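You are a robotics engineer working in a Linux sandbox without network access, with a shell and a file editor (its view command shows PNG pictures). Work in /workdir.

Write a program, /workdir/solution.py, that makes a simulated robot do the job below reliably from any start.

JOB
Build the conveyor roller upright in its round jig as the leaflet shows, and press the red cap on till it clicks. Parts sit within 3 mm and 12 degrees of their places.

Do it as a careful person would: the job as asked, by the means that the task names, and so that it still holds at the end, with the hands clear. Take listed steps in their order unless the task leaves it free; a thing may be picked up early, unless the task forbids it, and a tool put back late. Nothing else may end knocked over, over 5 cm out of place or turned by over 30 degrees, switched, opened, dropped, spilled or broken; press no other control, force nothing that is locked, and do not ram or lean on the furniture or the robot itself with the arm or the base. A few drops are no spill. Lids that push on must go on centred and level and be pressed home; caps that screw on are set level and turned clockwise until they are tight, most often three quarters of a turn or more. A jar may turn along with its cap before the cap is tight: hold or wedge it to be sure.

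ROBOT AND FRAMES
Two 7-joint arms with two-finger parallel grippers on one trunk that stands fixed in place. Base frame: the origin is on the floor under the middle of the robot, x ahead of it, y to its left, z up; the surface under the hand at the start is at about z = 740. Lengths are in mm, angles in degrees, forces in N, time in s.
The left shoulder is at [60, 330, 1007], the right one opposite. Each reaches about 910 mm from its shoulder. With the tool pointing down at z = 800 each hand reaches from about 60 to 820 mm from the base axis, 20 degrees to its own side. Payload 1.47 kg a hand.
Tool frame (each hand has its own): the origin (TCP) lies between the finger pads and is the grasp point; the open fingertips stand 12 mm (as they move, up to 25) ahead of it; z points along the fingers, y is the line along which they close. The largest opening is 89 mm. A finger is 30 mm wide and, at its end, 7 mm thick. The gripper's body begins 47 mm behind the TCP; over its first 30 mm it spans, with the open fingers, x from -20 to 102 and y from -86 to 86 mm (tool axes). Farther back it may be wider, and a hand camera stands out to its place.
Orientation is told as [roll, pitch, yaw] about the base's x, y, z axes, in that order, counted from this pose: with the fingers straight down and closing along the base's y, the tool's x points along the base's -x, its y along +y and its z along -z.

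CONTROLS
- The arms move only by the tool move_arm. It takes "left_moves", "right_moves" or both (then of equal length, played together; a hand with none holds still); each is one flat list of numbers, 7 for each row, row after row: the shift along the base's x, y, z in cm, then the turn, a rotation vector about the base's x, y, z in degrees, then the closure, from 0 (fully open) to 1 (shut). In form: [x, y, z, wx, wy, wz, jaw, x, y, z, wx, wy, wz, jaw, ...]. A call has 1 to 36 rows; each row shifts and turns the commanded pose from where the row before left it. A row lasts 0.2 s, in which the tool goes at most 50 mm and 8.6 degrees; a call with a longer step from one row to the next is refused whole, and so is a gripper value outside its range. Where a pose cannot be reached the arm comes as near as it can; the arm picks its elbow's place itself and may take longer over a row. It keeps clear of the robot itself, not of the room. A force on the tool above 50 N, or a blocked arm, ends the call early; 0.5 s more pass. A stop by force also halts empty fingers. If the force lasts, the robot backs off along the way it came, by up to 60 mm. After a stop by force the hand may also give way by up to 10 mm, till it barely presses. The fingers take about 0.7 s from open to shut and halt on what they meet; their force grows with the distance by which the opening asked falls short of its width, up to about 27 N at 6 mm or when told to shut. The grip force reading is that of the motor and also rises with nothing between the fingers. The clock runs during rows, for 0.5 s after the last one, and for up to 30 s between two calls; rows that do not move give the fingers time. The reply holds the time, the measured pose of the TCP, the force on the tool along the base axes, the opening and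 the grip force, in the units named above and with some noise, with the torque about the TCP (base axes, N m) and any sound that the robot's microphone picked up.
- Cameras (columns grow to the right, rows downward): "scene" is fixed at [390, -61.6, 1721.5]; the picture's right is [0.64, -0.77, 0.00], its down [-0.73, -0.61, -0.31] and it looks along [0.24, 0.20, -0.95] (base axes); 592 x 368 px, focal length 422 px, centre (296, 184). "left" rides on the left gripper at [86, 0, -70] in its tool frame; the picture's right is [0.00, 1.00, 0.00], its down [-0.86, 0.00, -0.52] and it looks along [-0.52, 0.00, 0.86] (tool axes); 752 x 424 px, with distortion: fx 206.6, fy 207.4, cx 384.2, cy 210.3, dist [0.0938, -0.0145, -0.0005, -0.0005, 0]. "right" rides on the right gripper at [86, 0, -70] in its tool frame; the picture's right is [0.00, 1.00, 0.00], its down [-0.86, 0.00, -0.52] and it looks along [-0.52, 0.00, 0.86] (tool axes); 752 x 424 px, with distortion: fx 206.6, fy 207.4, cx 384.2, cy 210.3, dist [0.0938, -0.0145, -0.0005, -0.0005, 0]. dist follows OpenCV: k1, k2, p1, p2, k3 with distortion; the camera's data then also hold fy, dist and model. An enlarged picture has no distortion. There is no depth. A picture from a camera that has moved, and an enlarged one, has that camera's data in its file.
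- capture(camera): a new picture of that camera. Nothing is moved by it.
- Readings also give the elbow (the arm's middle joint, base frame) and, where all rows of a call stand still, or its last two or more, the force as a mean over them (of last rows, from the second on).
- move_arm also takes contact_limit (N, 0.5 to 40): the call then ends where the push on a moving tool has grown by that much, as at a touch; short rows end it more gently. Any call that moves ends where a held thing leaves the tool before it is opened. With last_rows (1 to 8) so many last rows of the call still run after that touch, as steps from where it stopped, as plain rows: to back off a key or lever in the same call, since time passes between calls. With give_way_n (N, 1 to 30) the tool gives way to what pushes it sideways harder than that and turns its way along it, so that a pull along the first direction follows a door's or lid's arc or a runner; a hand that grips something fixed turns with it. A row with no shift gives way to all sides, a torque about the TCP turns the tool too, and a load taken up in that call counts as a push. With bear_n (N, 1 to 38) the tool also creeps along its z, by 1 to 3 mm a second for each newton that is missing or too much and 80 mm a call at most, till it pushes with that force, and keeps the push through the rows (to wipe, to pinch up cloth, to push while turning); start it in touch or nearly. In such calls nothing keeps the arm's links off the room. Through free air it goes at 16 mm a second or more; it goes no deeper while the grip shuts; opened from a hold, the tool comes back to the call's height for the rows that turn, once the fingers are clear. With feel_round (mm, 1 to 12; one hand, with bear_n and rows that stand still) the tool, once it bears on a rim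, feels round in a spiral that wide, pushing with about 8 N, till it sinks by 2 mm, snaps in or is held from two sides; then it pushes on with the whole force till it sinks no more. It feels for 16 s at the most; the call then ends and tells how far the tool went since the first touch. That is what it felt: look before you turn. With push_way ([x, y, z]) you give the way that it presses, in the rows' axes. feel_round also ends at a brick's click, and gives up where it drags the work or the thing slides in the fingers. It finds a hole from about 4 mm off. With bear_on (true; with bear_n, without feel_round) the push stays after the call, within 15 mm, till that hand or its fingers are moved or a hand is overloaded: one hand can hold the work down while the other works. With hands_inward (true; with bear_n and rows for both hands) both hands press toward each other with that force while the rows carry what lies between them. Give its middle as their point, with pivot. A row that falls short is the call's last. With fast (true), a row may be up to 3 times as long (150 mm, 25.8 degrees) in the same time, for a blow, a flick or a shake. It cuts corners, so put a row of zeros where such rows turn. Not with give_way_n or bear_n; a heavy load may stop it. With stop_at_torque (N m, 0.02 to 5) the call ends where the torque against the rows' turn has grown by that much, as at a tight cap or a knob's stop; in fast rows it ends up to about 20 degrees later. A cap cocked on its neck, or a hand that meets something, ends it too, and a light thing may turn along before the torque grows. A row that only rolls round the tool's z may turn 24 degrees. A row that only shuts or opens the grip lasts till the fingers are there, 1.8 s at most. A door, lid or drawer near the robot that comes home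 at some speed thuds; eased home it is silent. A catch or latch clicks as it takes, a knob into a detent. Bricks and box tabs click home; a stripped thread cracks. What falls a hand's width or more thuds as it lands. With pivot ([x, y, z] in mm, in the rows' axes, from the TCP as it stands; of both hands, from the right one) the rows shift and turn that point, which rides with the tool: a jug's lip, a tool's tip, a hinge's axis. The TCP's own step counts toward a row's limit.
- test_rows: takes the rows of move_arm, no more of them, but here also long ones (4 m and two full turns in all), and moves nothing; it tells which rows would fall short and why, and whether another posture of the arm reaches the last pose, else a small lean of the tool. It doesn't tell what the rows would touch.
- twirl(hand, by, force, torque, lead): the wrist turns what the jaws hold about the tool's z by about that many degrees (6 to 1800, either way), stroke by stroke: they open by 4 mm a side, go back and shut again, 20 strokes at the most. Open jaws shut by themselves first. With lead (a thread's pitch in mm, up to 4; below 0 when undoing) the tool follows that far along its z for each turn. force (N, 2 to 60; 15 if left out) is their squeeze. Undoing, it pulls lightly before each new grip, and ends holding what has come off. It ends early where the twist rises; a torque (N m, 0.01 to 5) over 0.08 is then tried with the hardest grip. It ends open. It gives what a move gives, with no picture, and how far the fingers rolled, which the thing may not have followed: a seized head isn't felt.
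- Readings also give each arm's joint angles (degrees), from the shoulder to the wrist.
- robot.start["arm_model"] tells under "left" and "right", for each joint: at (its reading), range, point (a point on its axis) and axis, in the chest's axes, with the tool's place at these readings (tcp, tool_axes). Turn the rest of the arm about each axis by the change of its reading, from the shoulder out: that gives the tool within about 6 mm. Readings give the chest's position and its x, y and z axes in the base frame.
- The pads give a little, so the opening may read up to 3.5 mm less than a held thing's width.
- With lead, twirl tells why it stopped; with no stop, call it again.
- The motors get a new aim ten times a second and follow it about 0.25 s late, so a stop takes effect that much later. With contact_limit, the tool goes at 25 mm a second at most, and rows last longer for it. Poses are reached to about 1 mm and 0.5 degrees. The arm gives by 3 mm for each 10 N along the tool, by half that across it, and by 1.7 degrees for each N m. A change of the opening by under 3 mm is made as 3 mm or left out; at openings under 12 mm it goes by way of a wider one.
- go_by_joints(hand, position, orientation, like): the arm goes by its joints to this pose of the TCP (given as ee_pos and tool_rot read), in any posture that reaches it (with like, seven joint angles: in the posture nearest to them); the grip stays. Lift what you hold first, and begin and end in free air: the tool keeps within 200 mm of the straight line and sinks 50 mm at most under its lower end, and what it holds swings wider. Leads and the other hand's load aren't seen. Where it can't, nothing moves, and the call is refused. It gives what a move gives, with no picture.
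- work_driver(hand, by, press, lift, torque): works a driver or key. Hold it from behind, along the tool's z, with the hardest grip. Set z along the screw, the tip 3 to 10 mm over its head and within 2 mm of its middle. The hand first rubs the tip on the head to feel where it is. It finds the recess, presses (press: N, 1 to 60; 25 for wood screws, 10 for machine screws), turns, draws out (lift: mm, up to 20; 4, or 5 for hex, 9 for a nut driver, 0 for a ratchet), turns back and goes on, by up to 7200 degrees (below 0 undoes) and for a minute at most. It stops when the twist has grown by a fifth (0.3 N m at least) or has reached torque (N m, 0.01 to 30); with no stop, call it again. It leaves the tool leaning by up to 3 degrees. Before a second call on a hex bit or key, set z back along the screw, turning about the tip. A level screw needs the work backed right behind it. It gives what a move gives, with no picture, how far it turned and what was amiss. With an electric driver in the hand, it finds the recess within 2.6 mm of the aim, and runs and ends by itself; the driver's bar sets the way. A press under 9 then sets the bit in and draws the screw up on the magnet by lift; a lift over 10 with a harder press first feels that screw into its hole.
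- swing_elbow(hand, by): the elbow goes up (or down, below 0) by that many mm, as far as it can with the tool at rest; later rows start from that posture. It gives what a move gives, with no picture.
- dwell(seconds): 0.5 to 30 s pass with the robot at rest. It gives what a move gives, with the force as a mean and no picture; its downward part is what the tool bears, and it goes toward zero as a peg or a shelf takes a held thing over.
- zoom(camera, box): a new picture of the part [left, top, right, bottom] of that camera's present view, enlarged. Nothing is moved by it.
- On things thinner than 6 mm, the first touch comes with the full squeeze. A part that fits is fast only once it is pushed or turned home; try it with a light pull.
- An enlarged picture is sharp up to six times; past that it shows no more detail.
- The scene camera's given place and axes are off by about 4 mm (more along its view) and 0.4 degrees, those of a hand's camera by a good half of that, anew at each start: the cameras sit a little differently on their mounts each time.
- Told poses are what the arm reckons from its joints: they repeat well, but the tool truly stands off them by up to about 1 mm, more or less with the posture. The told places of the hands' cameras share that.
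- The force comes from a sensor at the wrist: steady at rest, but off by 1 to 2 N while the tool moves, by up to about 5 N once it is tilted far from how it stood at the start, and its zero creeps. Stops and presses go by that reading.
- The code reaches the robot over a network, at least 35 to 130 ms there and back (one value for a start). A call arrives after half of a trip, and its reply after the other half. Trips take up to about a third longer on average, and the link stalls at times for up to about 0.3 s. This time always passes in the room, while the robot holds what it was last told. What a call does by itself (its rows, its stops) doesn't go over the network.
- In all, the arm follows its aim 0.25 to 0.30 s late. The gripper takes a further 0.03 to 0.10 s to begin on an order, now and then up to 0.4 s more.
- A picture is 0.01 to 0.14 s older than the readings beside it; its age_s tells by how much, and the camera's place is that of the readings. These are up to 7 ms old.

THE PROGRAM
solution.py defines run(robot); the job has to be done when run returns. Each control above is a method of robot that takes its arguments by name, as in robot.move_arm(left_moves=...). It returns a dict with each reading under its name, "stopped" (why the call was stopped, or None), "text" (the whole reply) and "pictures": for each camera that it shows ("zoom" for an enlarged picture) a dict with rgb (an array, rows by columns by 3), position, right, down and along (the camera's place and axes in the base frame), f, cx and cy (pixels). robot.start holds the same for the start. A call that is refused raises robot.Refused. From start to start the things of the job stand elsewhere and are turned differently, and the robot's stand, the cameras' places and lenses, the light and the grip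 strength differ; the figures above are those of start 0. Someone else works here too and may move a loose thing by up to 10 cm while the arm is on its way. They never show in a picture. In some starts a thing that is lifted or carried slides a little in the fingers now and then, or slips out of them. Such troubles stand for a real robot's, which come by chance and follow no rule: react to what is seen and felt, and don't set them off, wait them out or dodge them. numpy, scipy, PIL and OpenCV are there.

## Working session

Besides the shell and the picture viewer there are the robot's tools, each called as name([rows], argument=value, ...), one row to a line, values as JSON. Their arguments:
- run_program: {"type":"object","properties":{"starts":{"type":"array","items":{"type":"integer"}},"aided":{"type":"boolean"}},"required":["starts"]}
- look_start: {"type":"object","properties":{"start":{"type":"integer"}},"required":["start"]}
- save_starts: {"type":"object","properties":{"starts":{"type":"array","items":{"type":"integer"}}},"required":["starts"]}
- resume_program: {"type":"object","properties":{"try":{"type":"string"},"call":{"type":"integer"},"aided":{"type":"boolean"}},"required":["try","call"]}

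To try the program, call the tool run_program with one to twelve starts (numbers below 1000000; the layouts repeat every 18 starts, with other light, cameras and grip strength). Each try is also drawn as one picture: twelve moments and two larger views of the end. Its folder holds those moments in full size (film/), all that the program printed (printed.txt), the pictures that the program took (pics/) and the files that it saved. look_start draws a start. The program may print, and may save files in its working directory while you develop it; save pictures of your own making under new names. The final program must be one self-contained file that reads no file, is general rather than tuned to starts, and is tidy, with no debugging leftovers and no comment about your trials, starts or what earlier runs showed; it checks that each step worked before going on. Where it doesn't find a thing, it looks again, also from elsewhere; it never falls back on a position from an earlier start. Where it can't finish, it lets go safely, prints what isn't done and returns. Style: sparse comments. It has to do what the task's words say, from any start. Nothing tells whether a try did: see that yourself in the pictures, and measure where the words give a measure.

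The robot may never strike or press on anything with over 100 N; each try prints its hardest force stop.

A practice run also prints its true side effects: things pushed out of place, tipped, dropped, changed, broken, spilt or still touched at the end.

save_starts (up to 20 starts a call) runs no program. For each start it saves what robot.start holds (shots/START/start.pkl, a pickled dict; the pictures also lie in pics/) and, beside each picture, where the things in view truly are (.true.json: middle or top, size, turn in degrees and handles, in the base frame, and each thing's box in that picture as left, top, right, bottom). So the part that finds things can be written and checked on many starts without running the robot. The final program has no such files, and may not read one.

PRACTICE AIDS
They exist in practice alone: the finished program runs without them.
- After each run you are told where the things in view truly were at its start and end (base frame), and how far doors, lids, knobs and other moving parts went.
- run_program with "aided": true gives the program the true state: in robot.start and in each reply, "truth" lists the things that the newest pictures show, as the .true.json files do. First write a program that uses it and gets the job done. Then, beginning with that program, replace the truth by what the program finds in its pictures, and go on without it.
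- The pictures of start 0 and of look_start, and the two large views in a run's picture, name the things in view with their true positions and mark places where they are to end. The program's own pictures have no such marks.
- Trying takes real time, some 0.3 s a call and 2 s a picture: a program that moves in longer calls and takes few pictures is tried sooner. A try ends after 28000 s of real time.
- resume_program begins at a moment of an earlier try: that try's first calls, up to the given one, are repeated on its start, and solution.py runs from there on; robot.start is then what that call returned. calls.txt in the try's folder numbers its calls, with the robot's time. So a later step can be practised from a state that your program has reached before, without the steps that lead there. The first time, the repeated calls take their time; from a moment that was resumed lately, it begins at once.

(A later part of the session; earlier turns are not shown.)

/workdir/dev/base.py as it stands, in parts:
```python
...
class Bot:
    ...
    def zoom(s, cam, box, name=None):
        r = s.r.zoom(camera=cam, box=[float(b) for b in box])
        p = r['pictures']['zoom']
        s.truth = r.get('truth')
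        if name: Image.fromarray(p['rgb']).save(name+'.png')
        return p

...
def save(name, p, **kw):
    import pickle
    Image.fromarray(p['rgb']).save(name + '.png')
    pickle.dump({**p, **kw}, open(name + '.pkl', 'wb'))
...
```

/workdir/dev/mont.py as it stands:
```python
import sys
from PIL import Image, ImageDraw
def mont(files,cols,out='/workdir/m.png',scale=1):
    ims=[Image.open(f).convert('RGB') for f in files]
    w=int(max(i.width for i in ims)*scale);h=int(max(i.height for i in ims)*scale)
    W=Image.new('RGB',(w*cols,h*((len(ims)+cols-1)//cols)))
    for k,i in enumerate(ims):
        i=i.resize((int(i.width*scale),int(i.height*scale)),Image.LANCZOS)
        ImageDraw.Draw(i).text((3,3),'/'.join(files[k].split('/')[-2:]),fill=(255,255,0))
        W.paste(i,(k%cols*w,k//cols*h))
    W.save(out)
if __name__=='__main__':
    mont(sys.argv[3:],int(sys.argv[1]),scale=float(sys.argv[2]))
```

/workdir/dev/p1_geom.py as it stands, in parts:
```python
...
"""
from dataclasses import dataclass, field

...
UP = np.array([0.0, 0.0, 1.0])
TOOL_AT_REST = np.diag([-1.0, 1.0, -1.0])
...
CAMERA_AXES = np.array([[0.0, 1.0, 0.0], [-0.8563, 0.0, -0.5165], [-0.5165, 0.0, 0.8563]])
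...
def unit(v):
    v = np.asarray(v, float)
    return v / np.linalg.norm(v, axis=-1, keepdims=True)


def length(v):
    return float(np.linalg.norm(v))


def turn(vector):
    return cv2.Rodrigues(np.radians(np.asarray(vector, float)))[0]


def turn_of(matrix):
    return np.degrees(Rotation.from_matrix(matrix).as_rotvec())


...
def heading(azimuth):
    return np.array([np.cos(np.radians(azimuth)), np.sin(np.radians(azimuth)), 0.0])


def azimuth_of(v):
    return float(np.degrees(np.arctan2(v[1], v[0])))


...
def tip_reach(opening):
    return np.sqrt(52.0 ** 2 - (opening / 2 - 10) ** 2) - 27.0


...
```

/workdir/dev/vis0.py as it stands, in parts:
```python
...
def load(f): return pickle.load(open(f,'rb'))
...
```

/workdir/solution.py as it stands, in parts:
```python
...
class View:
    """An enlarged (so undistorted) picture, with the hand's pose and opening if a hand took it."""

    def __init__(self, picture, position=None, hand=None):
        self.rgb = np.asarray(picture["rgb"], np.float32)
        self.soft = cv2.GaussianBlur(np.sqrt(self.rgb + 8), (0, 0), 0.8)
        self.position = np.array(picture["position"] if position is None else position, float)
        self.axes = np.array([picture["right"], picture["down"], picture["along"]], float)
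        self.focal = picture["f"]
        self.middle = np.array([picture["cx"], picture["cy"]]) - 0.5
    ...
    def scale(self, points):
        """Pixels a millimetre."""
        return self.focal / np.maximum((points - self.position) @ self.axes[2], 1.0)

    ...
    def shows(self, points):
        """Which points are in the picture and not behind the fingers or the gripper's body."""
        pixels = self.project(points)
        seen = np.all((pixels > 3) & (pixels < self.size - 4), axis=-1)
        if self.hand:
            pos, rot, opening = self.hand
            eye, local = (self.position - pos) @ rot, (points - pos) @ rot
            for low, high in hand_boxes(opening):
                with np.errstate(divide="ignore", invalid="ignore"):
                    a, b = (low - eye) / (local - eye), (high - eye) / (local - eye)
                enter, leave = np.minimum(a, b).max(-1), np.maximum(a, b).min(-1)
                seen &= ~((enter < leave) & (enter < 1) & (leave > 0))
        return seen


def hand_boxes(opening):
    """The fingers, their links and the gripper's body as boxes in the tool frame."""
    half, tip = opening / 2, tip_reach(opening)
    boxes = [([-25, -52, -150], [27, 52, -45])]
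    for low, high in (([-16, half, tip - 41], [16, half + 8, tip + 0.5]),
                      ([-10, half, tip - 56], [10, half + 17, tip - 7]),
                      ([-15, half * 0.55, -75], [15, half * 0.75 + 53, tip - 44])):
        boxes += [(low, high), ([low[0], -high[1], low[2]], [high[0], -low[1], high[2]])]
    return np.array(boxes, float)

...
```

```bash
cd /workdir; cat > dev/show.py <<'E'
import pickle,sys,numpy as np
from PIL import Image, ImageDraw
def sheet(items,cols,scale=1,out='/workdir/m.png'):
    ims=[(n,Image.fromarray(np.clip(a,0,255).astype('u1'))) for n,a in items]
    w=int(max(i.width for _,i in ims)*scale);h=int(max(i.height for _,i in ims)*scale)
    W=Image.new('RGB',(w*cols,h*((len(ims)+cols-1)//cols)))
    for k,(n,i) in enumerate(ims):
        if scale!=1: i=i.resize((int(i.width*scale),int(i.height*scale)),Image.LANCZOS)
        i=i.convert('RGB');ImageDraw.Draw(i).text((3,3),n,fill=(255,255,0)); W.paste(i,(k%cols*w,k//cols*h))
    W.save(out)
E
cd dev; python3 -c "
from show import *
it=[]
for s in (1,2,4,5,21,25):
    D=pickle.load(open(f'../runs/012_start{s}/data.pkl','rb'))
    for k in ('left_survey','right_survey'): it.append((f'{s} {k}',D[k]['rgb']))
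    print(s,list(D))
sheet(it[:8],2)
for t in D['truth']: print(t)
"
```

```text
1 ['truth', 'left_survey', 'left_survey3a', 'left_conveyorwheel2_a', 'left_fingers', 'left_conveyorwheel2_b', 'left_whitespacer3_a', 'left_whitespacer3_b', 'left_conveyorwheel6_a', 'left_conveyorwheel6_f', 'left_conveyorwheel6_b', 'left_retainingcap9_a', 'left_retainingcap9_b', 'right_survey', 'right_survey3a', 'right_rollerjig0_a', 'right_fingers', 'right_rollerjig0_b', 'right_rollershaft1_a', 'right_rollershaft1_b', 'right_conveyorwheel4_a', 'right_conveyorwheel4_f', 'right_conveyorwheel4_b', 'right_bluespacer5_a', 'right_bluespacer5_b', 'right_drivegear7_a', 'right_drivegear7_b', 'right_bearingbush8_a', 'right_bearingbush8_b']
2 ['truth', 'left_survey', 'left_survey3a', 'left_rollerjig0_a', 'left_fingers', 'left_rollerjig0_b', 'left_conveyorwheel2_a', 'left_conveyorwheel2_f', 'left_conveyorwheel2_b', 'left_conveyorwheel4_a', 'left_conveyorwheel4_f', 'left_conveyorwheel4_b', 'left_conveyorwheel6_a', 'left_conveyorwheel6_f', 'left_conveyorwheel6_b', 'right_survey', 'right_survey3a', 'right_rollershaft1_a', 'right_fingers', 'right_rollershaft1_b', 'right_whitespacer3_a', 'right_whitespacer3_b', 'right_bluespacer5_a', 'right_bluespacer5_b', 'right_drivegear7_a', 'right_drivegear7_b', 'right_bearingbush8_a', 'right_bearingbush8_b', 'right_retainingcap9_a', 'right_retainingcap9_b']
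4 ['truth', 'left_survey', 'left_survey3a', 'left_rollershaft1_a', 'left_fingers', 'left_rollershaft1_b', 'left_conveyorwheel2_a', 'left_conveyorwheel2_f', 'left_conveyorwheel2_b', 'left_conveyorwheel4_a', 'left_conveyorwheel4_f', 'left_conveyorwheel4_b', 'left_conveyorwheel6_a', 'left_conveyorwheel6_f', 'left_conveyorwheel6_b', 'left_retainingcap9_a', 'left_retainingcap9_b', 'right_survey', 'right_survey3a', 'right_rollerjig0_a', 'right_fingers', 'right_rollerjig0_b', 'right_whitespacer3_a', 'right_whitespacer3_b', 'right_bluespacer5_a', 'right_bluespacer5_b', 'right_drivegear7_a', 'right_drivegear7_b', 'right_bearingbush8_a', 'right_bearingbush8_b']
5 ['truth', 'left_survey', 'left_survey3a', 'left_rollerjig0_a', 'left_fingers', 'left_rollerjig0_b', 'left_conveyorwheel2_a', 'left_conveyorwheel2_f', 'left_conveyorwheel2_b', 'left_conveyorwheel4_a', 'left_conveyorwheel4_f', 'left_conveyorwheel4_b', 'left_conveyorwheel6_a', 'left_conveyorwheel6_f', 'left_conveyorwheel6_b', 'right_survey', 'right_survey3a', 'right_rollershaft1_a', 'right_fingers', 'right_rollershaft1_b', 'right_whitespacer3_a', 'right_whitespacer3_b', 'right_bluespacer5_a', 'right_bluespacer5_b', 'right_drivegear7_a', 'right_drivegear7_b', 'right_bearingbush8_a', 'right_bearingbush8_b', 'right_retainingcap9_a', 'right_retainingcap9_b']
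21 ['truth', 'left_survey', 'left_survey3a', 'left_rollerjig0_a', 'left_fingers', 'left_rollerjig0_b', 'left_conveyorwheel2_a', 'left_conveyorwheel2_f', 'left_conveyorwheel2_b', 'left_conveyorwheel4_a', 'left_conveyorwheel4_f', 'left_conveyorwheel4_b', 'left_conveyorwheel6_a', 'left_conveyorwheel6_f', 'left_conveyorwheel6_b', 'right_survey', 'right_survey3a', 'right_rollershaft1_a', 'right_fingers', 'right_rollershaft1_b', 'right_whitespacer3_a', 'right_whitespacer3_b', 'right_bluespacer5_a', 'right_bluespacer5_b', 'right_drivegear7_a', 'right_drivegear7_b', 'right_bearingbush8_a', 'right_bearingbush8_b', 'right_retainingcap9_a', 'right_retainingcap9_b']
25 ['truth', 'left_survey', 'left_survey3a', 'left_conveyorwheel2_a', 'left_fingers', 'left_conveyorwheel2_b', 'left_conveyorwheel4_a', 'left_conveyorwheel4_f', 'left_conveyorwheel4_b', 'left_conveyorwheel6_a', 'left_conveyorwheel6_f', 'left_conveyorwheel6_b', 'right_survey', 'right_survey3a', 'right_rollerjig0_a', 'right_fingers', 'right_rollerjig0_b', 'right_rollershaft1_a', 'right_rollershaft1_b', 'right_whitespacer3_a', 'right_whitespacer3_b', 'right_bluespacer5_a', 'right_bluespacer5_b', 'right_drivegear7_a', 'right_drivegear7_b', 'right_bearingbush8_a', 'right_bearingbush8_b', 'right_retainingcap9_a', 'right_retainingcap9_b']
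{'name': 'round roller jig', 'centre': [678.0, -71.0, 766.0], 'size': [90.0, 90.0, 41.0], 'yaw': 178.0, 'tilt': 0, 'foot_top_z': [746.0, 787.0]}
{'name': 'six-sided roller shaft', 'centre': [600.0, -11.0, 767.0], 'size': [18.0, 18.0, 165.0], 'yaw': -87.0, 'tilt': 90, 'foot_top_z': [758.0, 776.0]}
{'name': 'black conveyor wheel', 'centre': [626.0, 310.0, 753.0], 'size': [50.0, 50.0, 14.0], 'yaw': -121.0, 'tilt': 0, 'foot_top_z': [746.0, 760.0]}
{'name': 'long white spacer', 'centre': [794.0, -201.0, 764.0], 'size': [19.0, 19.0, 36.0], 'yaw': -176.0, 'tilt': 0, 'foot_top_z': [746.0, 782.0]}
{'name': 'black conveyor wheel', 'centre': [732.0, 109.0, 753.0], 'size': [50.0, 50.0, 14.0], 'yaw': -54.0, 'tilt': 0, 'foot_top_z': [746.0, 760.0]}
{'name': 'short blue spacer', 'centre': [790.0, -79.0, 757.0], 'size': [19.0, 19.0, 22.0], 'yaw': 140.0, 'tilt': 0, 'foot_top_z': [746.0, 768.0]}
{'name': 'black conveyor wheel', 'centre': [559.0, 229.0, 753.0], 'size': [50.0, 50.0, 14.0], 'yaw': 25.0, 'tilt': 0, 'foot_top_z': [746.0, 760.0]}
{'name': 'orange drive gear', 'centre': [778.0, -260.0, 754.0], 'size': [42.0, 42.0, 16.0], 'yaw': 156.0, 'tilt': 0, 'foot_top_z': [746.0, 762.0]}
{'name': 'yellow bearing bush', 'centre': [559.0, -76.0, 753.0], 'size': [22.0, 22.0, 14.0], 'yaw': -57.0, 'tilt': 0, 'foot_top_z': [746.0, 760.0]}
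{'name': 'red retaining cap', 'centre': [754.0, -94.0, 753.0], 'size': [16.0, 16.0, 14.0], 'yaw': 179.0, 'tilt': 0, 'foot_top_z': [746.0, 760.0]}
{'name': 'roller kit board', 'centre': [675.0, -10.0, 754.0], 'size': [700.0, 300.0, 28.0], 'yaw': -90.0, 'tilt': 0, 'foot_top_z': [740.0, 768.0]}
{'name': 'blue resist-coated plate', 'centre': [222.0, 610.0, 1052.0], 'size': [295.0, 200.0, 1.0], 'yaw': -90.0, 'tilt': 84, 'foot_top_z': [953.0, 1152.0]}
```

View /workdir/m.png

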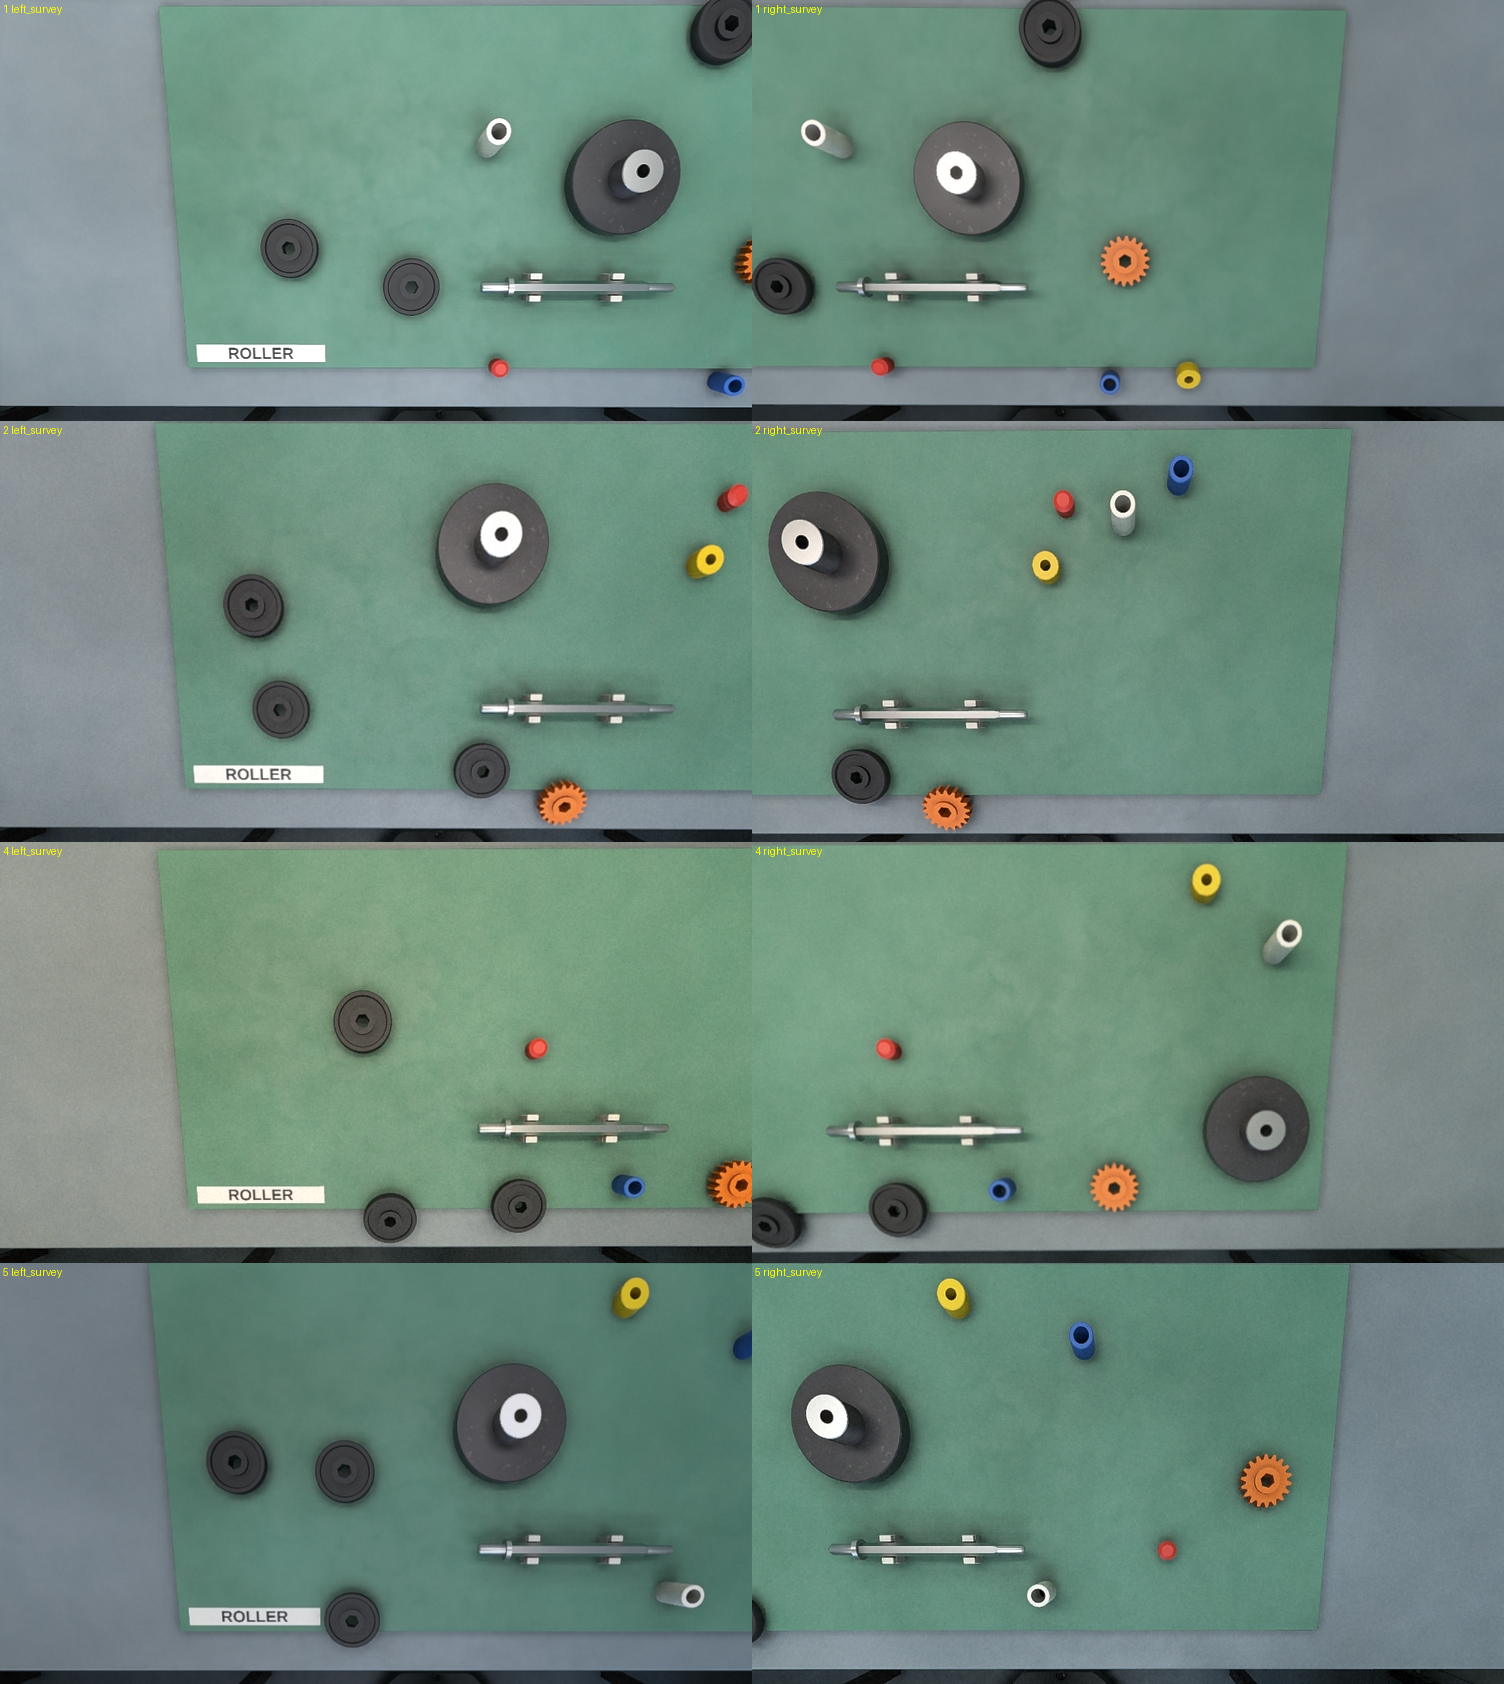

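```bash
cd /workdir/dev; python3 -c "
from show import *
it=[]
D=pickle.load(open(f'../runs/012_start1/data.pkl','rb'))
for k in D:
    if k.endswith('_a') or 'fingers' in k: it.append((k,D[k]['rgb']))
sheet(it,3,0.75)
"
```

```text
(no output)
```

View /workdir/m.png

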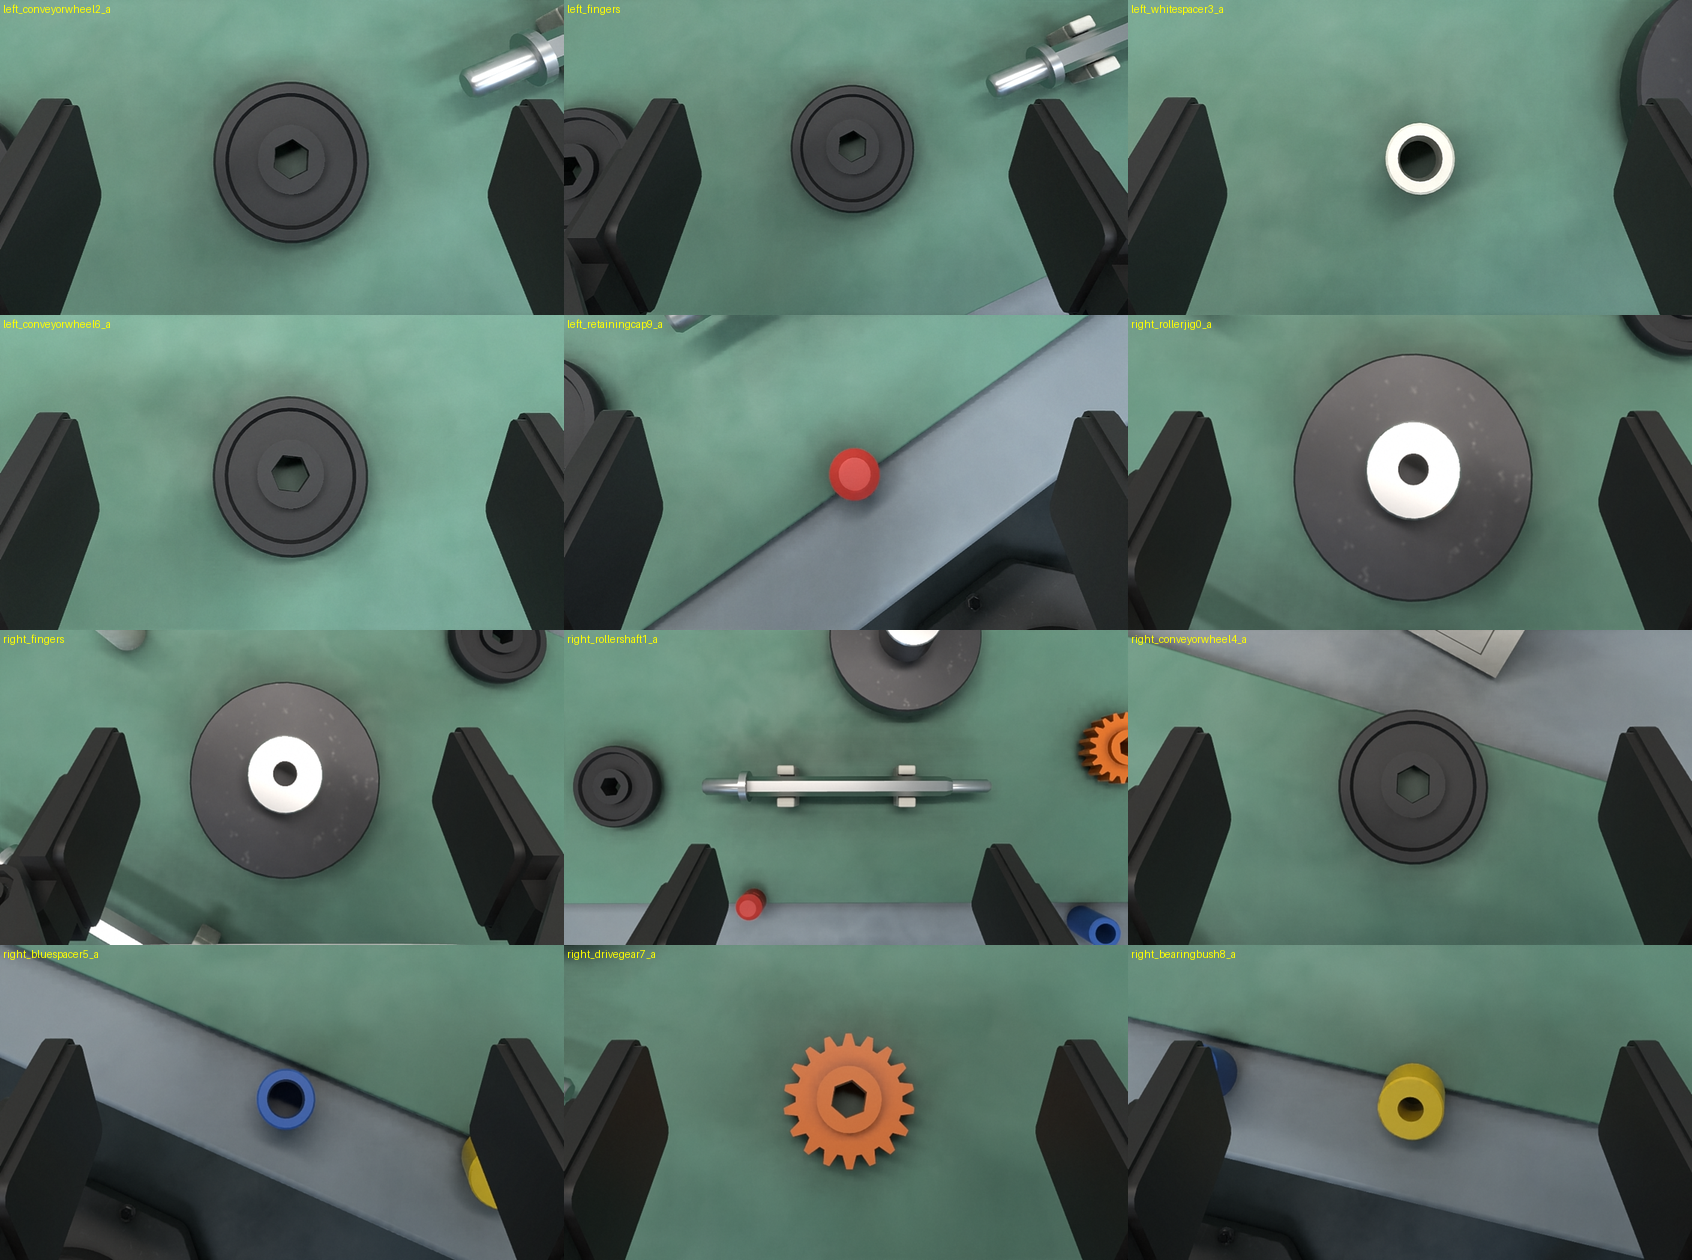

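```bash
cd /workdir/dev; cat p1_geom.py > /tmp/g.py; python3 -c "
import sys; sys.path.insert(0,'/tmp')
from g import *
import pickle
for s in range(8):
    S=pickle.load(open(f'../shots/{s}/start.pkl','rb'))
    for side in ('left','right'):
        p=S['pictures'][side]; R=Rotation.from_euler('xyz',S[side+'_tool_rot'],degrees=True).as_matrix()@TOOL_AT_REST
        A=np.array([p['right'],p['down'],p['along']])@R
        print(s,side,np.round((np.array(p['position'])-S[side+'_ee_pos'])@R,1),np.round(turn_of(A.T@CAMERA_AXES),2),p['f'],p['cx'],p['cy'],p['rgb'].shape,S[side+'_ee_pos'],S[side+'_grip_width'])
"; ls ../runs/007_start0 ../runs/007_start0/pics ../runs/008_start0 ../runs/010_start0; cat ../runs/012_start1/pics/012_zoom.json
```

```text
0 left [ 85.8   0.  -70.9] [ 0.1   0.02 -0.04] 206.6 384.2 210.3 (424, 752, 3) [453.9, 281.8, 1021.9] 88.8
0 right [ 84.9  -0.2 -71.2] [ 0.04 -0.04 -0.05] 206.6 384.2 210.3 (424, 752, 3) [477.5, -117.5, 1010.2] 88.8
1 left [ 85.5  -0.1 -70.8] [-0.01 -0.02 -0.01] 206.6 384.2 210.3 (424, 752, 3) [440.9, 139.2, 1045.7] 88.8
1 right [ 86.4  -0.2 -71. ] [-0.05  0.01 -0.02] 206.6 384.2 210.3 (424, 752, 3) [410.9, -213.1, 1063.5] 88.8
2 left [ 85.9   0.  -70.6] [0.01 0.   0.07] 206.6 384.2 210.3 (424, 752, 3) [372.7, 274.6, 1078.4] 88.8
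2 right [ 85.9   0.3 -70.8] [-0.01 -0.04  0.02] 206.6 384.2 210.3 (424, 752, 3) [451.5, -101.7, 1054.1] 88.8
3 left [ 85.6  -0.  -70.6] [-0.09 -0.06  0.  ] 206.6 384.2 210.3 (424, 752, 3) [397.9, 236.2, 1073.7] 88.8
3 right [ 86.3   0.1 -70.9] [-0.04 -0.03  0.06] 206.6 384.2 210.3 (424, 752, 3) [379.3, -97.3, 1088.1] 88.8
4 left [ 85.8   0.  -70.5] [-0.02 -0.03 -0.01] 206.6 384.2 210.3 (424, 752, 3) [438.8, 147.6, 1049.4] 88.7
4 right [ 85.4  -0.3 -71.3] [-0.    0.01  0.01] 206.6 384.2 210.3 (424, 752, 3) [431.2, -167.5, 1007.6] 88.7
5 left [ 85.8  -0.1 -70.5] [0.01 0.07 0.03] 206.6 384.2 210.3 (424, 752, 3) [488.9, 318.8, 995.4] 89.0
5 right [ 85.3   0.1 -71. ] [-0.07 -0.02  0.06] 206.6 384.2 210.3 (424, 752, 3) [544.1, -87.0, 1012.0] 89.0
6 left [ 85.6  -0.2 -70.9] [ 0.01 -0.    0.05] 206.6 384.2 210.3 (424, 752, 3) [505.0, 271.9, 1006.8] 88.8
6 right [ 86.3   0.7 -71.3] [ 0.01 -0.01  0.02] 206.6 384.2 210.3 (424, 752, 3) [430.9, -169.5, 1057.7] 88.8
7 left [ 86.1   0.1 -70.5] [-0.06 -0.01  0.07] 206.6 384.2 210.3 (424, 752, 3) [403.8, 226.7, 1080.6] 88.8
7 right [ 84.9  -0.4 -71.1] [-0.08 -0.01  0.01] 206.6 384.2 210.3 (424, 752, 3) [436.9, -153.7, 1023.1] 88.8
../runs/007_start0:
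calls.txt
film
film.png
held.pkl
held.png
obs1.pkl
obs1.png
obs4.pkl
obs4.png
obs4b.pkl
obs4b.png
own1.pkl
own1.png
own6.pkl
own6.png
pics
pre.pkl
pre.png
printed.txt
solution.py

../runs/007_start0/pics:
000_left.json
000_left.png
000_right.json
000_right.png
000_scene.json
000_scene.png
052_zoom.json
052_zoom.png
056_zoom.json
056_zoom.png
061_zoom.json
061_zoom.png
062_zoom.json
062_zoom.png
065_zoom.json
065_zoom.png
066_zoom.json
066_zoom.png
068_zoom.json
068_zoom.png

../runs/008_start0:
calls.txt
film
film.png
obs.pkl
obs.png
over3.pkl
over3.png
over6.pkl
over6.png
pics
printed.txt
solution.py
tip0.pkl
tip0.png
tip1.pkl
tip1.png
tip2.pkl
tip2.png
tip3.pkl
tip3.png
wheel.pkl
wheel.png
wheel_held.pkl
wheel_held.png
wheel_pre.pkl
wheel_pre.png

../runs/010_start0:
calls.txt
film
film.png
obs.pkl
obs.png
obs2.pkl
obs2.png
own.pkl
own.png
own2.pkl
own2.png
own3.pkl
own3.png
pics
printed.txt
solution.py
{"position": [549.3, 131.4, 930.6], "right": [-0.3746, -0.9272, 0.0026], "down": [-0.8918, 0.3596, -0.2745], "along": [0.2537, -0.1051, -0.9615], "f": 554.0, "cx": 375.6, "cy": 41.6, "age_s": 0.04}
```

```bash
cd /workdir/dev; python3 -c "
import sys; sys.path.insert(0,'/tmp')
from g import *
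import pickle,json,glob
for s in (1,4):
    D=pickle.load(open(f'../runs/012_start{s}/data.pkl','rb'))
    for k,f in zip([k for k in D if k!='truth'],sorted(glob.glob(f'../runs/012_start{s}/pics/*zoom.json'))):
        j=json.load(open(f)); 
        if k[-1]=='a':print(s,k,np.round((np.array(j['position'])-D[k]['hand'][0])@D[k]['hand'][1],1))
"; python3 mont.py 2 1 ../runs/007_start0/{own1,own6,held,obs4}.png ../runs/008_start0/{tip0,tip2,over3,over6}.png
```

```text
1 left_survey3a [ 85.8   0.1 -70.8]
1 left_conveyorwheel2_a [ 85.9   0.  -70.7]
1 left_whitespacer3_a [ 86.1   0.2 -70.6]
1 left_conveyorwheel6_a [ 85.8   0.2 -70.4]
1 left_retainingcap9_a [ 85.8  -0.  -70.5]
1 right_survey3a [ 85.4  -0.  -71.1]
1 right_rollerjig0_a [ 86.   -0.2 -71. ]
1 right_rollershaft1_a [ 85.4   0.  -71.2]
1 right_conveyorwheel4_a [ 85.7  -0.2 -71.3]
1 right_bluespacer5_a [ 85.7  -0.4 -71.2]
1 right_drivegear7_a [ 85.6  -0.1 -71.2]
1 right_bearingbush8_a [ 86.   -0.3 -71.2]
4 left_survey3a [ 85.5  -0.1 -70.9]
4 left_rollershaft1_a [ 85.8   0.1 -70.5]
4 left_conveyorwheel2_a [ 85.6  -0.1 -71. ]
4 left_conveyorwheel4_a [ 85.7   0.  -70.6]
4 left_conveyorwheel6_a [ 85.7  -0.3 -70.6]
4 left_retainingcap9_a [ 85.4   0.2 -70.6]
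4 right_survey3a [ 86.1   0.5 -70.6]
4 right_rollerjig0_a [ 86.4   0.2 -70.7]
4 right_whitespacer3_a [ 86.2   0.8 -70.7]
4 right_bluespacer5_a [ 86.2   0.4 -70.9]
4 right_drivegear7_a [ 85.9   0.5 -70.7]
4 right_bearingbush8_a [ 86.5   0.3 -70.8]
```

View /workdir/m.png

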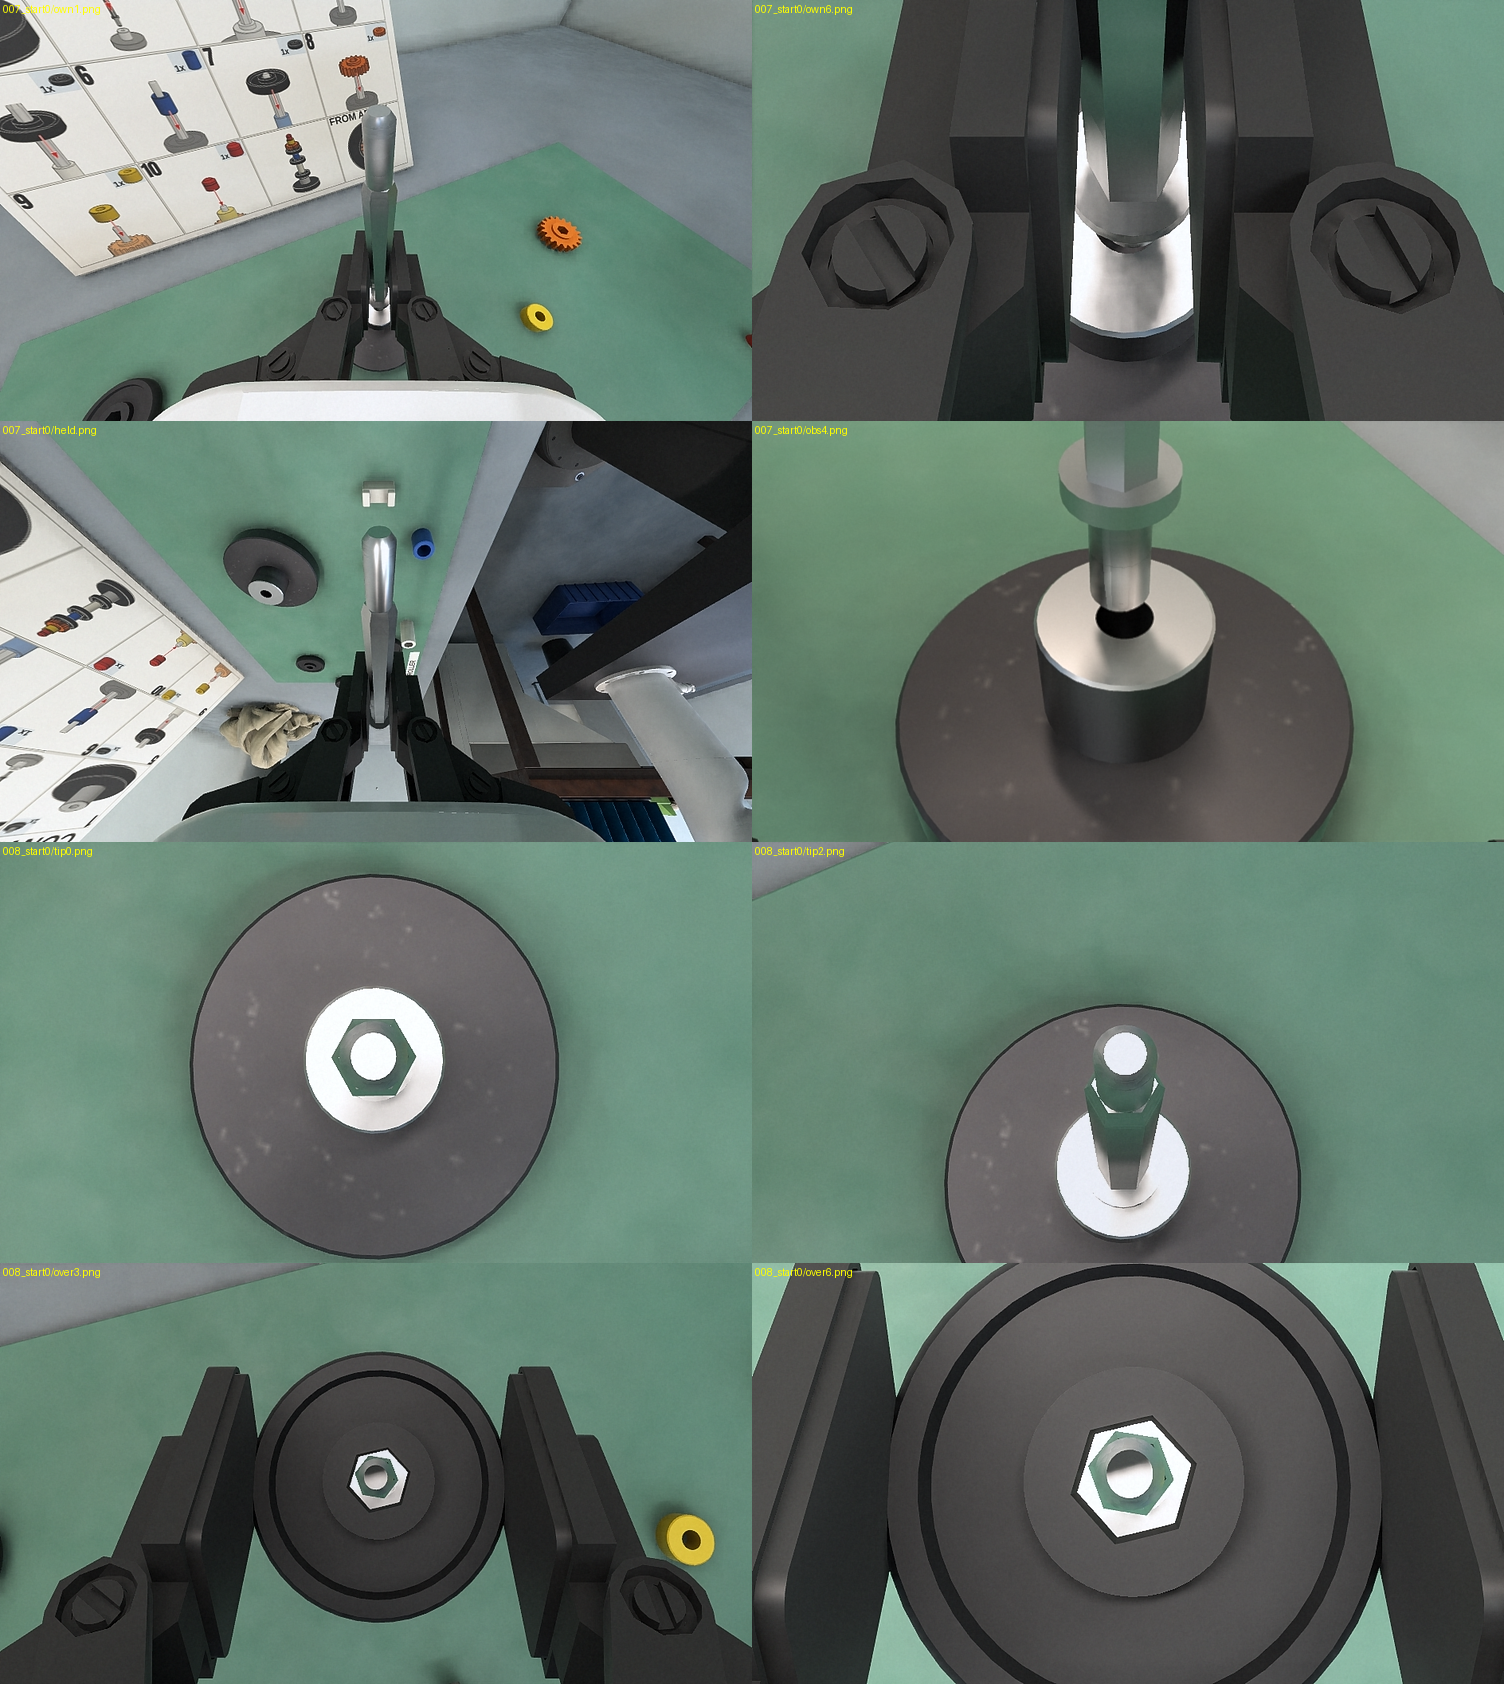

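```bash
cd /workdir/dev; cat > p3_view.py <<'E'


# ---------------------------------------------------------------- pictures

class View:
    """An enlarged (so undistorted) picture, with the hand's pose and opening if a hand took it."""

    def __init__(self, picture, position=None, hand=None):
        self.rgb = np.asarray(picture["rgb"], np.float32)
        self.position = np.array(picture["position"] if position is None else position, float)
        self.axes = np.array([picture["right"], picture["down"], picture["along"]], float)
        self.focal = picture["f"]
        self.middle = np.array([picture["cx"], picture["cy"]]) - 0.5
        self.size = np.array(self.rgb.shape[1::-1])
        self.hand = hand
        self.fields = {}

    def project(self, points):
        local = (points - self.position) @ self.axes.T
        return self.middle + self.focal * local[..., :2] / np.maximum(local[..., 2:], 1.0)

    def scale(self, point):
        """Pixels a millimetre."""
        return self.focal / max((point - self.position) @ self.axes[2], 1.0)

    def sample(self, image, points):
        grid = self.project(points).astype(np.float32)
        return cv2.remap(image, grid, None, cv2.INTER_LINEAR)

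    def edges(self, blur):
        """Edge normals as doubled angles, with faint and strong edges made about equal."""
        if not self.fields:
            soft = cv2.GaussianBlur(np.sqrt(self.rgb + 8), (0, 0), 1.0)
            gx, gy = (cv2.Sobel(soft, cv2.CV_32F, *order, scale=1 / 8) for order in ((1, 0), (0, 1)))
            xx, yy, xy = (gx * gx).sum(2), (gy * gy).sum(2), (gx * gy).sum(2)
            level = cv2.dilate(xx + yy, np.ones((5, 5))) + 8 * np.median(xx + yy) + 0.004
            self.fields[0] = np.dstack([xx - yy, 2 * xy]) / level[..., None]
        blur = round(2 * blur) / 2
        if blur not in self.fields:
            self.fields[blur] = cv2.GaussianBlur(self.fields[0], (0, 0), blur) * float(np.hypot(1, blur))
        return self.fields[blur]

    def shows(self, points):
        """Which points are in the picture and not behind the fingers or the gripper's body."""
        pixels = self.project(points)
        seen = np.all((pixels > 3) & (pixels < self.size - 4), axis=-1)
        if self.hand:
            pos, rot, opening = self.hand
            eye, local = (self.position - pos) @ rot, (points - pos) @ rot
            for low, high in hand_boxes(opening):
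                with np.errstate(divide="ignore", invalid="ignore"):
                    a, b = (low - eye) / (local - eye), (high - eye) / (local - eye)
                enter, leave = np.minimum(a, b).max(-1), np.maximum(a, b).min(-1)
                seen &= ~((enter < leave) & (enter < 1) & (leave > 0))
        return seen


def hand_boxes(opening):
    """The fingers, their links and the gripper's body as boxes in the tool frame."""
    half, tip = opening / 2, tip_reach(opening)
    boxes = [([-25, -52, -150], [27, 52, -45])]
    for low, high in (([-16, half, tip - 41], [16, half + 8, tip + 0.5]),
                      ([-10, half, tip - 56], [10, half + 17, tip - 7]),
                      ([-15, half + 6, -75], [15, half * 0.75 + 53, tip - 44])):
        boxes += [(low, high), ([low[0], -high[1], low[2]], [high[0], -low[1], high[2]])]
    return np.array(boxes, float)


# ---------------------------------------------------------------- fitting shapes to pictures

@dataclass
class Pose:
    """A thing's middle and axes: z along its bore, x square to a flat if it is six-sided."""
    middle: np.ndarray
    rot: np.ndarray = field(default_factory=lambda: np.eye(3))
    match: float = 0.0

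    @property
    def axis(self):
        return self.rot[:, 2]

    def at(self, height):
        return self.middle + height * self.axis

    def inside(self, pos, rot):
        return Pose((self.middle - pos) @ rot, rot.T @ self.rot, self.match)

    def carried(self, pos, rot):
        return Pose(pos + rot @ self.middle, rot @ self.rot, self.match)


def line(a, b, count):
    """Points of an edge, each with the edge's direction."""
    a, b = np.array(a, float), np.array(b, float)
    return np.stack([np.linspace(a, b, count), np.tile(unit(b - a), (count, 1))], 1)


def ring(radius, height, count=48):
    angle = np.linspace(0, 2 * np.pi, count, endpoint=False)
    c, s, zero = np.cos(angle), np.sin(angle), np.zeros(count)
    return np.stack([np.c_[radius * c, radius * s, zero + height], np.c_[-s, c, zero]], 1)


def hexagon(across, height):
    sides = [(heading(a) * across / 2 + height * UP, heading(a + 90) * across * 0.24) for a in range(0, 360, 60)]
    return np.concatenate([line(middle - half, middle + half, 8) for middle, half in sides])


@dataclass(frozen=True)
class Shape:
    """A turned part. Heights count from its middle."""
    barrels: tuple          # radius, bottom, top
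    rings: tuple            # radius, height
    hexagons: tuple = ()    # width across flats, height
    bore: float = 0.0

    def outline(self, eye):
        """The edges that are seen from a place in the part's own frame."""
        edges = [ring(*r) for r in self.rings] + [hexagon(*h) for h in self.hexagons]
        away = length(eye[:2])
        for radius, bottom, top in self.barrels:
            if (top - bottom) * (away - radius) / length(eye) > 2:
                for side in (-1, 1):
                    at = radius * heading(azimuth_of(eye) + side * np.degrees(np.arccos(radius / away)))
                    count = 2 + int((top - bottom) * away / length(eye) / 1.5)
                    edges.append(line(at + (bottom + 1) * UP, at + (top - 1) * UP, count))
        edges = np.concatenate(edges)
        return edges[~self.hides(edges[:, 0], eye)]

    def hides(self, points, eye):
        ray = eye - points
        ray[np.abs(ray) < 1e-6] = 1e-6
        nearest = -(points * ray)[:, :2].sum(1) / (ray * ray)[:, :2].sum(1)
        hidden = np.zeros(len(points), bool)
        for radius, bottom, top in self.barrels:
            enter, leave = np.clip(np.sort([(z - points[:, 2]) / ray[:, 2] for z in (bottom + 0.1, top - 0.1)], 0), 0, 1)
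            off = [np.hypot(*(points + t[:, None] * ray)[:, :2].T) for t in (np.clip(nearest, enter, leave), enter, leave)]
            hidden |= (enter < leave) & (off[0] < radius - 0.05) & (np.maximum(off[1], off[2]) > self.bore + 0.05)
        return hidden


def matches(views, shape, pose, changes, blur):
    """How well the shape's edges lie on edges in the pictures, for each small change (shift, turn) of its pose."""
    total, count = np.zeros(len(changes)), 0
    spins = Rotation.from_rotvec(changes[:, 3:], degrees=True).as_matrix().transpose(0, 2, 1)
    for view in views:
        edges = shape.outline((view.position - pose.middle) @ pose.rot) @ pose.rot.T
        edges = edges[view.shows(edges[:, 0] + pose.middle)]
        if len(edges):
            points = edges[:, 0] @ spins + (pose.middle + changes[:, :3])[:, None]
            along = view.project(edges[:, 0] + pose.middle + 0.1 * edges[:, 1]) - view.project(edges[:, 0] + pose.middle)
            angle = 2 * np.arctan2(along[:, 1], along[:, 0])
            found = view.sample(view.edges(blur * view.scale(pose.middle)), points)
            total -= found[..., 0] @ np.cos(angle) + found[..., 1] @ np.sin(angle)
            count += len(edges)
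    return total / max(count, 30)


def fit(views, shape, guess, spread, blurs=(1.2, 0.6, 0.3, 0.1), trust=0.004):
    """The pose that suits the pictures best. The rows of `spread` are the changes to be reckoned with."""
    spread = np.diag(spread) if np.ndim(spread) == 1 else np.array(spread)
    spread = spread[np.any(spread != 0, axis=1)]
    random = np.random.default_rng(0)
    mean, scatter = np.zeros(len(spread)), np.eye(len(spread))
    pose = guess
    for blur in blurs:
        scatter = 1.5 * scatter + 0.003 * np.eye(len(spread))
        for _ in range(5):
            steps = random.multivariate_normal(0 * mean, scatter, 70 * len(spread))
            merit = matches(views, shape, pose, steps @ spread, blur) - trust * ((mean + steps) ** 2).sum(1)
            best = steps[np.argsort(-merit)[:8 * len(spread)]]
            mean, scatter = mean + best.mean(0), 0.7 * best.T @ best / len(best) + 0.15 * scatter
            change = best.mean(0) @ spread
            pose = Pose(pose.middle + change[:3], turn(change[3:]) @ pose.rot)
    pose.match = match_of(views, shape, pose)
    return pose


def match_of(views, shape, pose, blur=0.15):
    return float(matches(views, shape, pose, np.zeros((1, 6)), blur)[0])


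def fit_flats(views, shape, pose, blur=0.2):
    """The pose turned about its axis so that the six flats suit the pictures."""
    flats = replace(shape, rings=(), barrels=shape.barrels if shape.bore else ())
    tried = [Pose(pose.middle, pose.rot @ turn(UP * angle)) for angle in range(-30, 30, 3)]
    best = max(tried, key=lambda p: match_of(views, flats, p, blur))
    return fit(views, flats, best, [[0, 0, 0, *3 * pose.axis]], blurs=(blur, 0.1), trust=0.0)


class Pads:
    """The free edges of the finger pads, in the tool frame."""

    def __init__(self, opening):
        tip = tip_reach(opening)
        self.edges = np.concatenate([line([x, y, z], [-15 if x < -14 else 11, y, tip if z == tip else tip - 28], 24)
                                     for y in (-opening / 2, opening / 2) for x, z in ((-11, tip), (-15, tip - 4))])

    def outline(self, eye):
        return self.edges
E
sed -i 's/from dataclasses import dataclass, field/from dataclasses import dataclass, field, replace/' p1_geom.py
cat > lib.py <<'E'
import glob,pickle,time
for _f in sorted(glob.glob('/workdir/dev/p[0-9]*.py')): exec(compile(open(_f).read(),_f,'exec'))
from show import sheet
np.set_printoptions(suppress=True,precision=2,linewidth=170)
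def load(f): return pickle.load(open(f,'rb'))
def V(d,mount=np.zeros(3),hand=True):
    h=d.get('hand'); p=d['position']+(h[1]@mount if h else 0)
    return View(d,p,h if hand else None)
def draw(v,items,crop=None,mag=2):
    im=cv2.resize(v.rgb,None,fx=mag,fy=mag,interpolation=cv2.INTER_CUBIC).clip(0,255).astype('u1')
    for shape,pose in items:
        e=shape.outline((v.position-pose.middle)@pose.rot)[:,0]@pose.rot.T+pose.middle
        for p in v.project(e[v.shows(e)]): cv2.circle(im,tuple(np.round(((p+.5)*mag-.5)*8).astype(int)),8,(255,0,255),-1,cv2.LINE_AA,3)
    if crop:
        c=(v.project(items[0][1].middle)+.5)*mag; r=crop*v.scale(items[0][1].middle)*mag
        im=cv2.resize(cv2.getRectSubPix(im,(int(2*r),int(2*r)),tuple(map(float,c))),(300,300),interpolation=cv2.INTER_AREA)
    return im
E
cat > t1.py <<'E'
from lib import *
it=[];M={}
for s in (1,2,4,5,21,25):
    D=load(f'../runs/012_start{s}/data.pkl')
    for side in ('left','right'):
        ms=[]
        for k in D:
            if k.startswith(side) and (k.endswith('_f') or k.endswith('fingers') or k.endswith('_a')):
                v=V(D[k],hand=False); pos,rot,w=D[k]['hand']; t=time.time()
                p=fit([v],Pads(w),Pose(pos,rot),[2.5,2.5,2.5,0,0,0],blurs=(2,1,.5,.2))
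                m=(pos-p.middle)@rot; ms.append(np.r_[m,p.match])
                if 'fingers' in k and len(it)<2: it.append((k,draw(v,[(Pads(w),p)])))
        ms=np.array(ms); M[s,side]=np.median(ms,0)[:3]
        print(s,side,np.median(ms,0),ms.std(0),round(time.time()-t,2))
pickle.dump(M,open('mounts.pkl','wb'))
sheet(it,1)
E
python3 t1.py
```

```text
1 left [-1.84 -2.7   0.76  0.86] [0.02 0.02 0.03 0.03] 0.07
1 right [ 1.96 -1.41 -4.28  0.87] [0.03 0.01 0.04 0.05] 0.07
2 left [-2.43 -1.55  2.84  0.86] [0.02 0.01 0.02 0.04] 0.06
2 right [ 1.35 -0.48  3.06  0.79] [0.02 0.02 0.03 0.03] 0.07
4 left [ 1.04 -1.99 -4.    0.83] [0.03 0.02 0.02 0.03] 0.08
4 right [2.23 2.23 0.69 0.7 ] [4.96 2.2  3.78 0.11] 0.08
5 left [-3.67 -0.27  4.67  0.76] [0.86 0.4  3.62 0.12] 0.06
5 right [-1.84  0.73  1.37  0.82] [1.83 0.85 1.56 0.11] 0.06
21 left [-0.28 -0.68  2.29  0.83] [0.03 0.01 0.02 0.  ] 0.07
21 right [-4.79 -3.2   3.45  0.79] [5.01 2.14 4.05 0.09] 0.07
25 left [-3.88 -0.37  6.    0.91] [0.02 0.01 0.02 0.01] 0.08
25 right [ 0.38 -0.66  1.2   0.96] [0.05 0.01 0.05 0.01] 0.06
```

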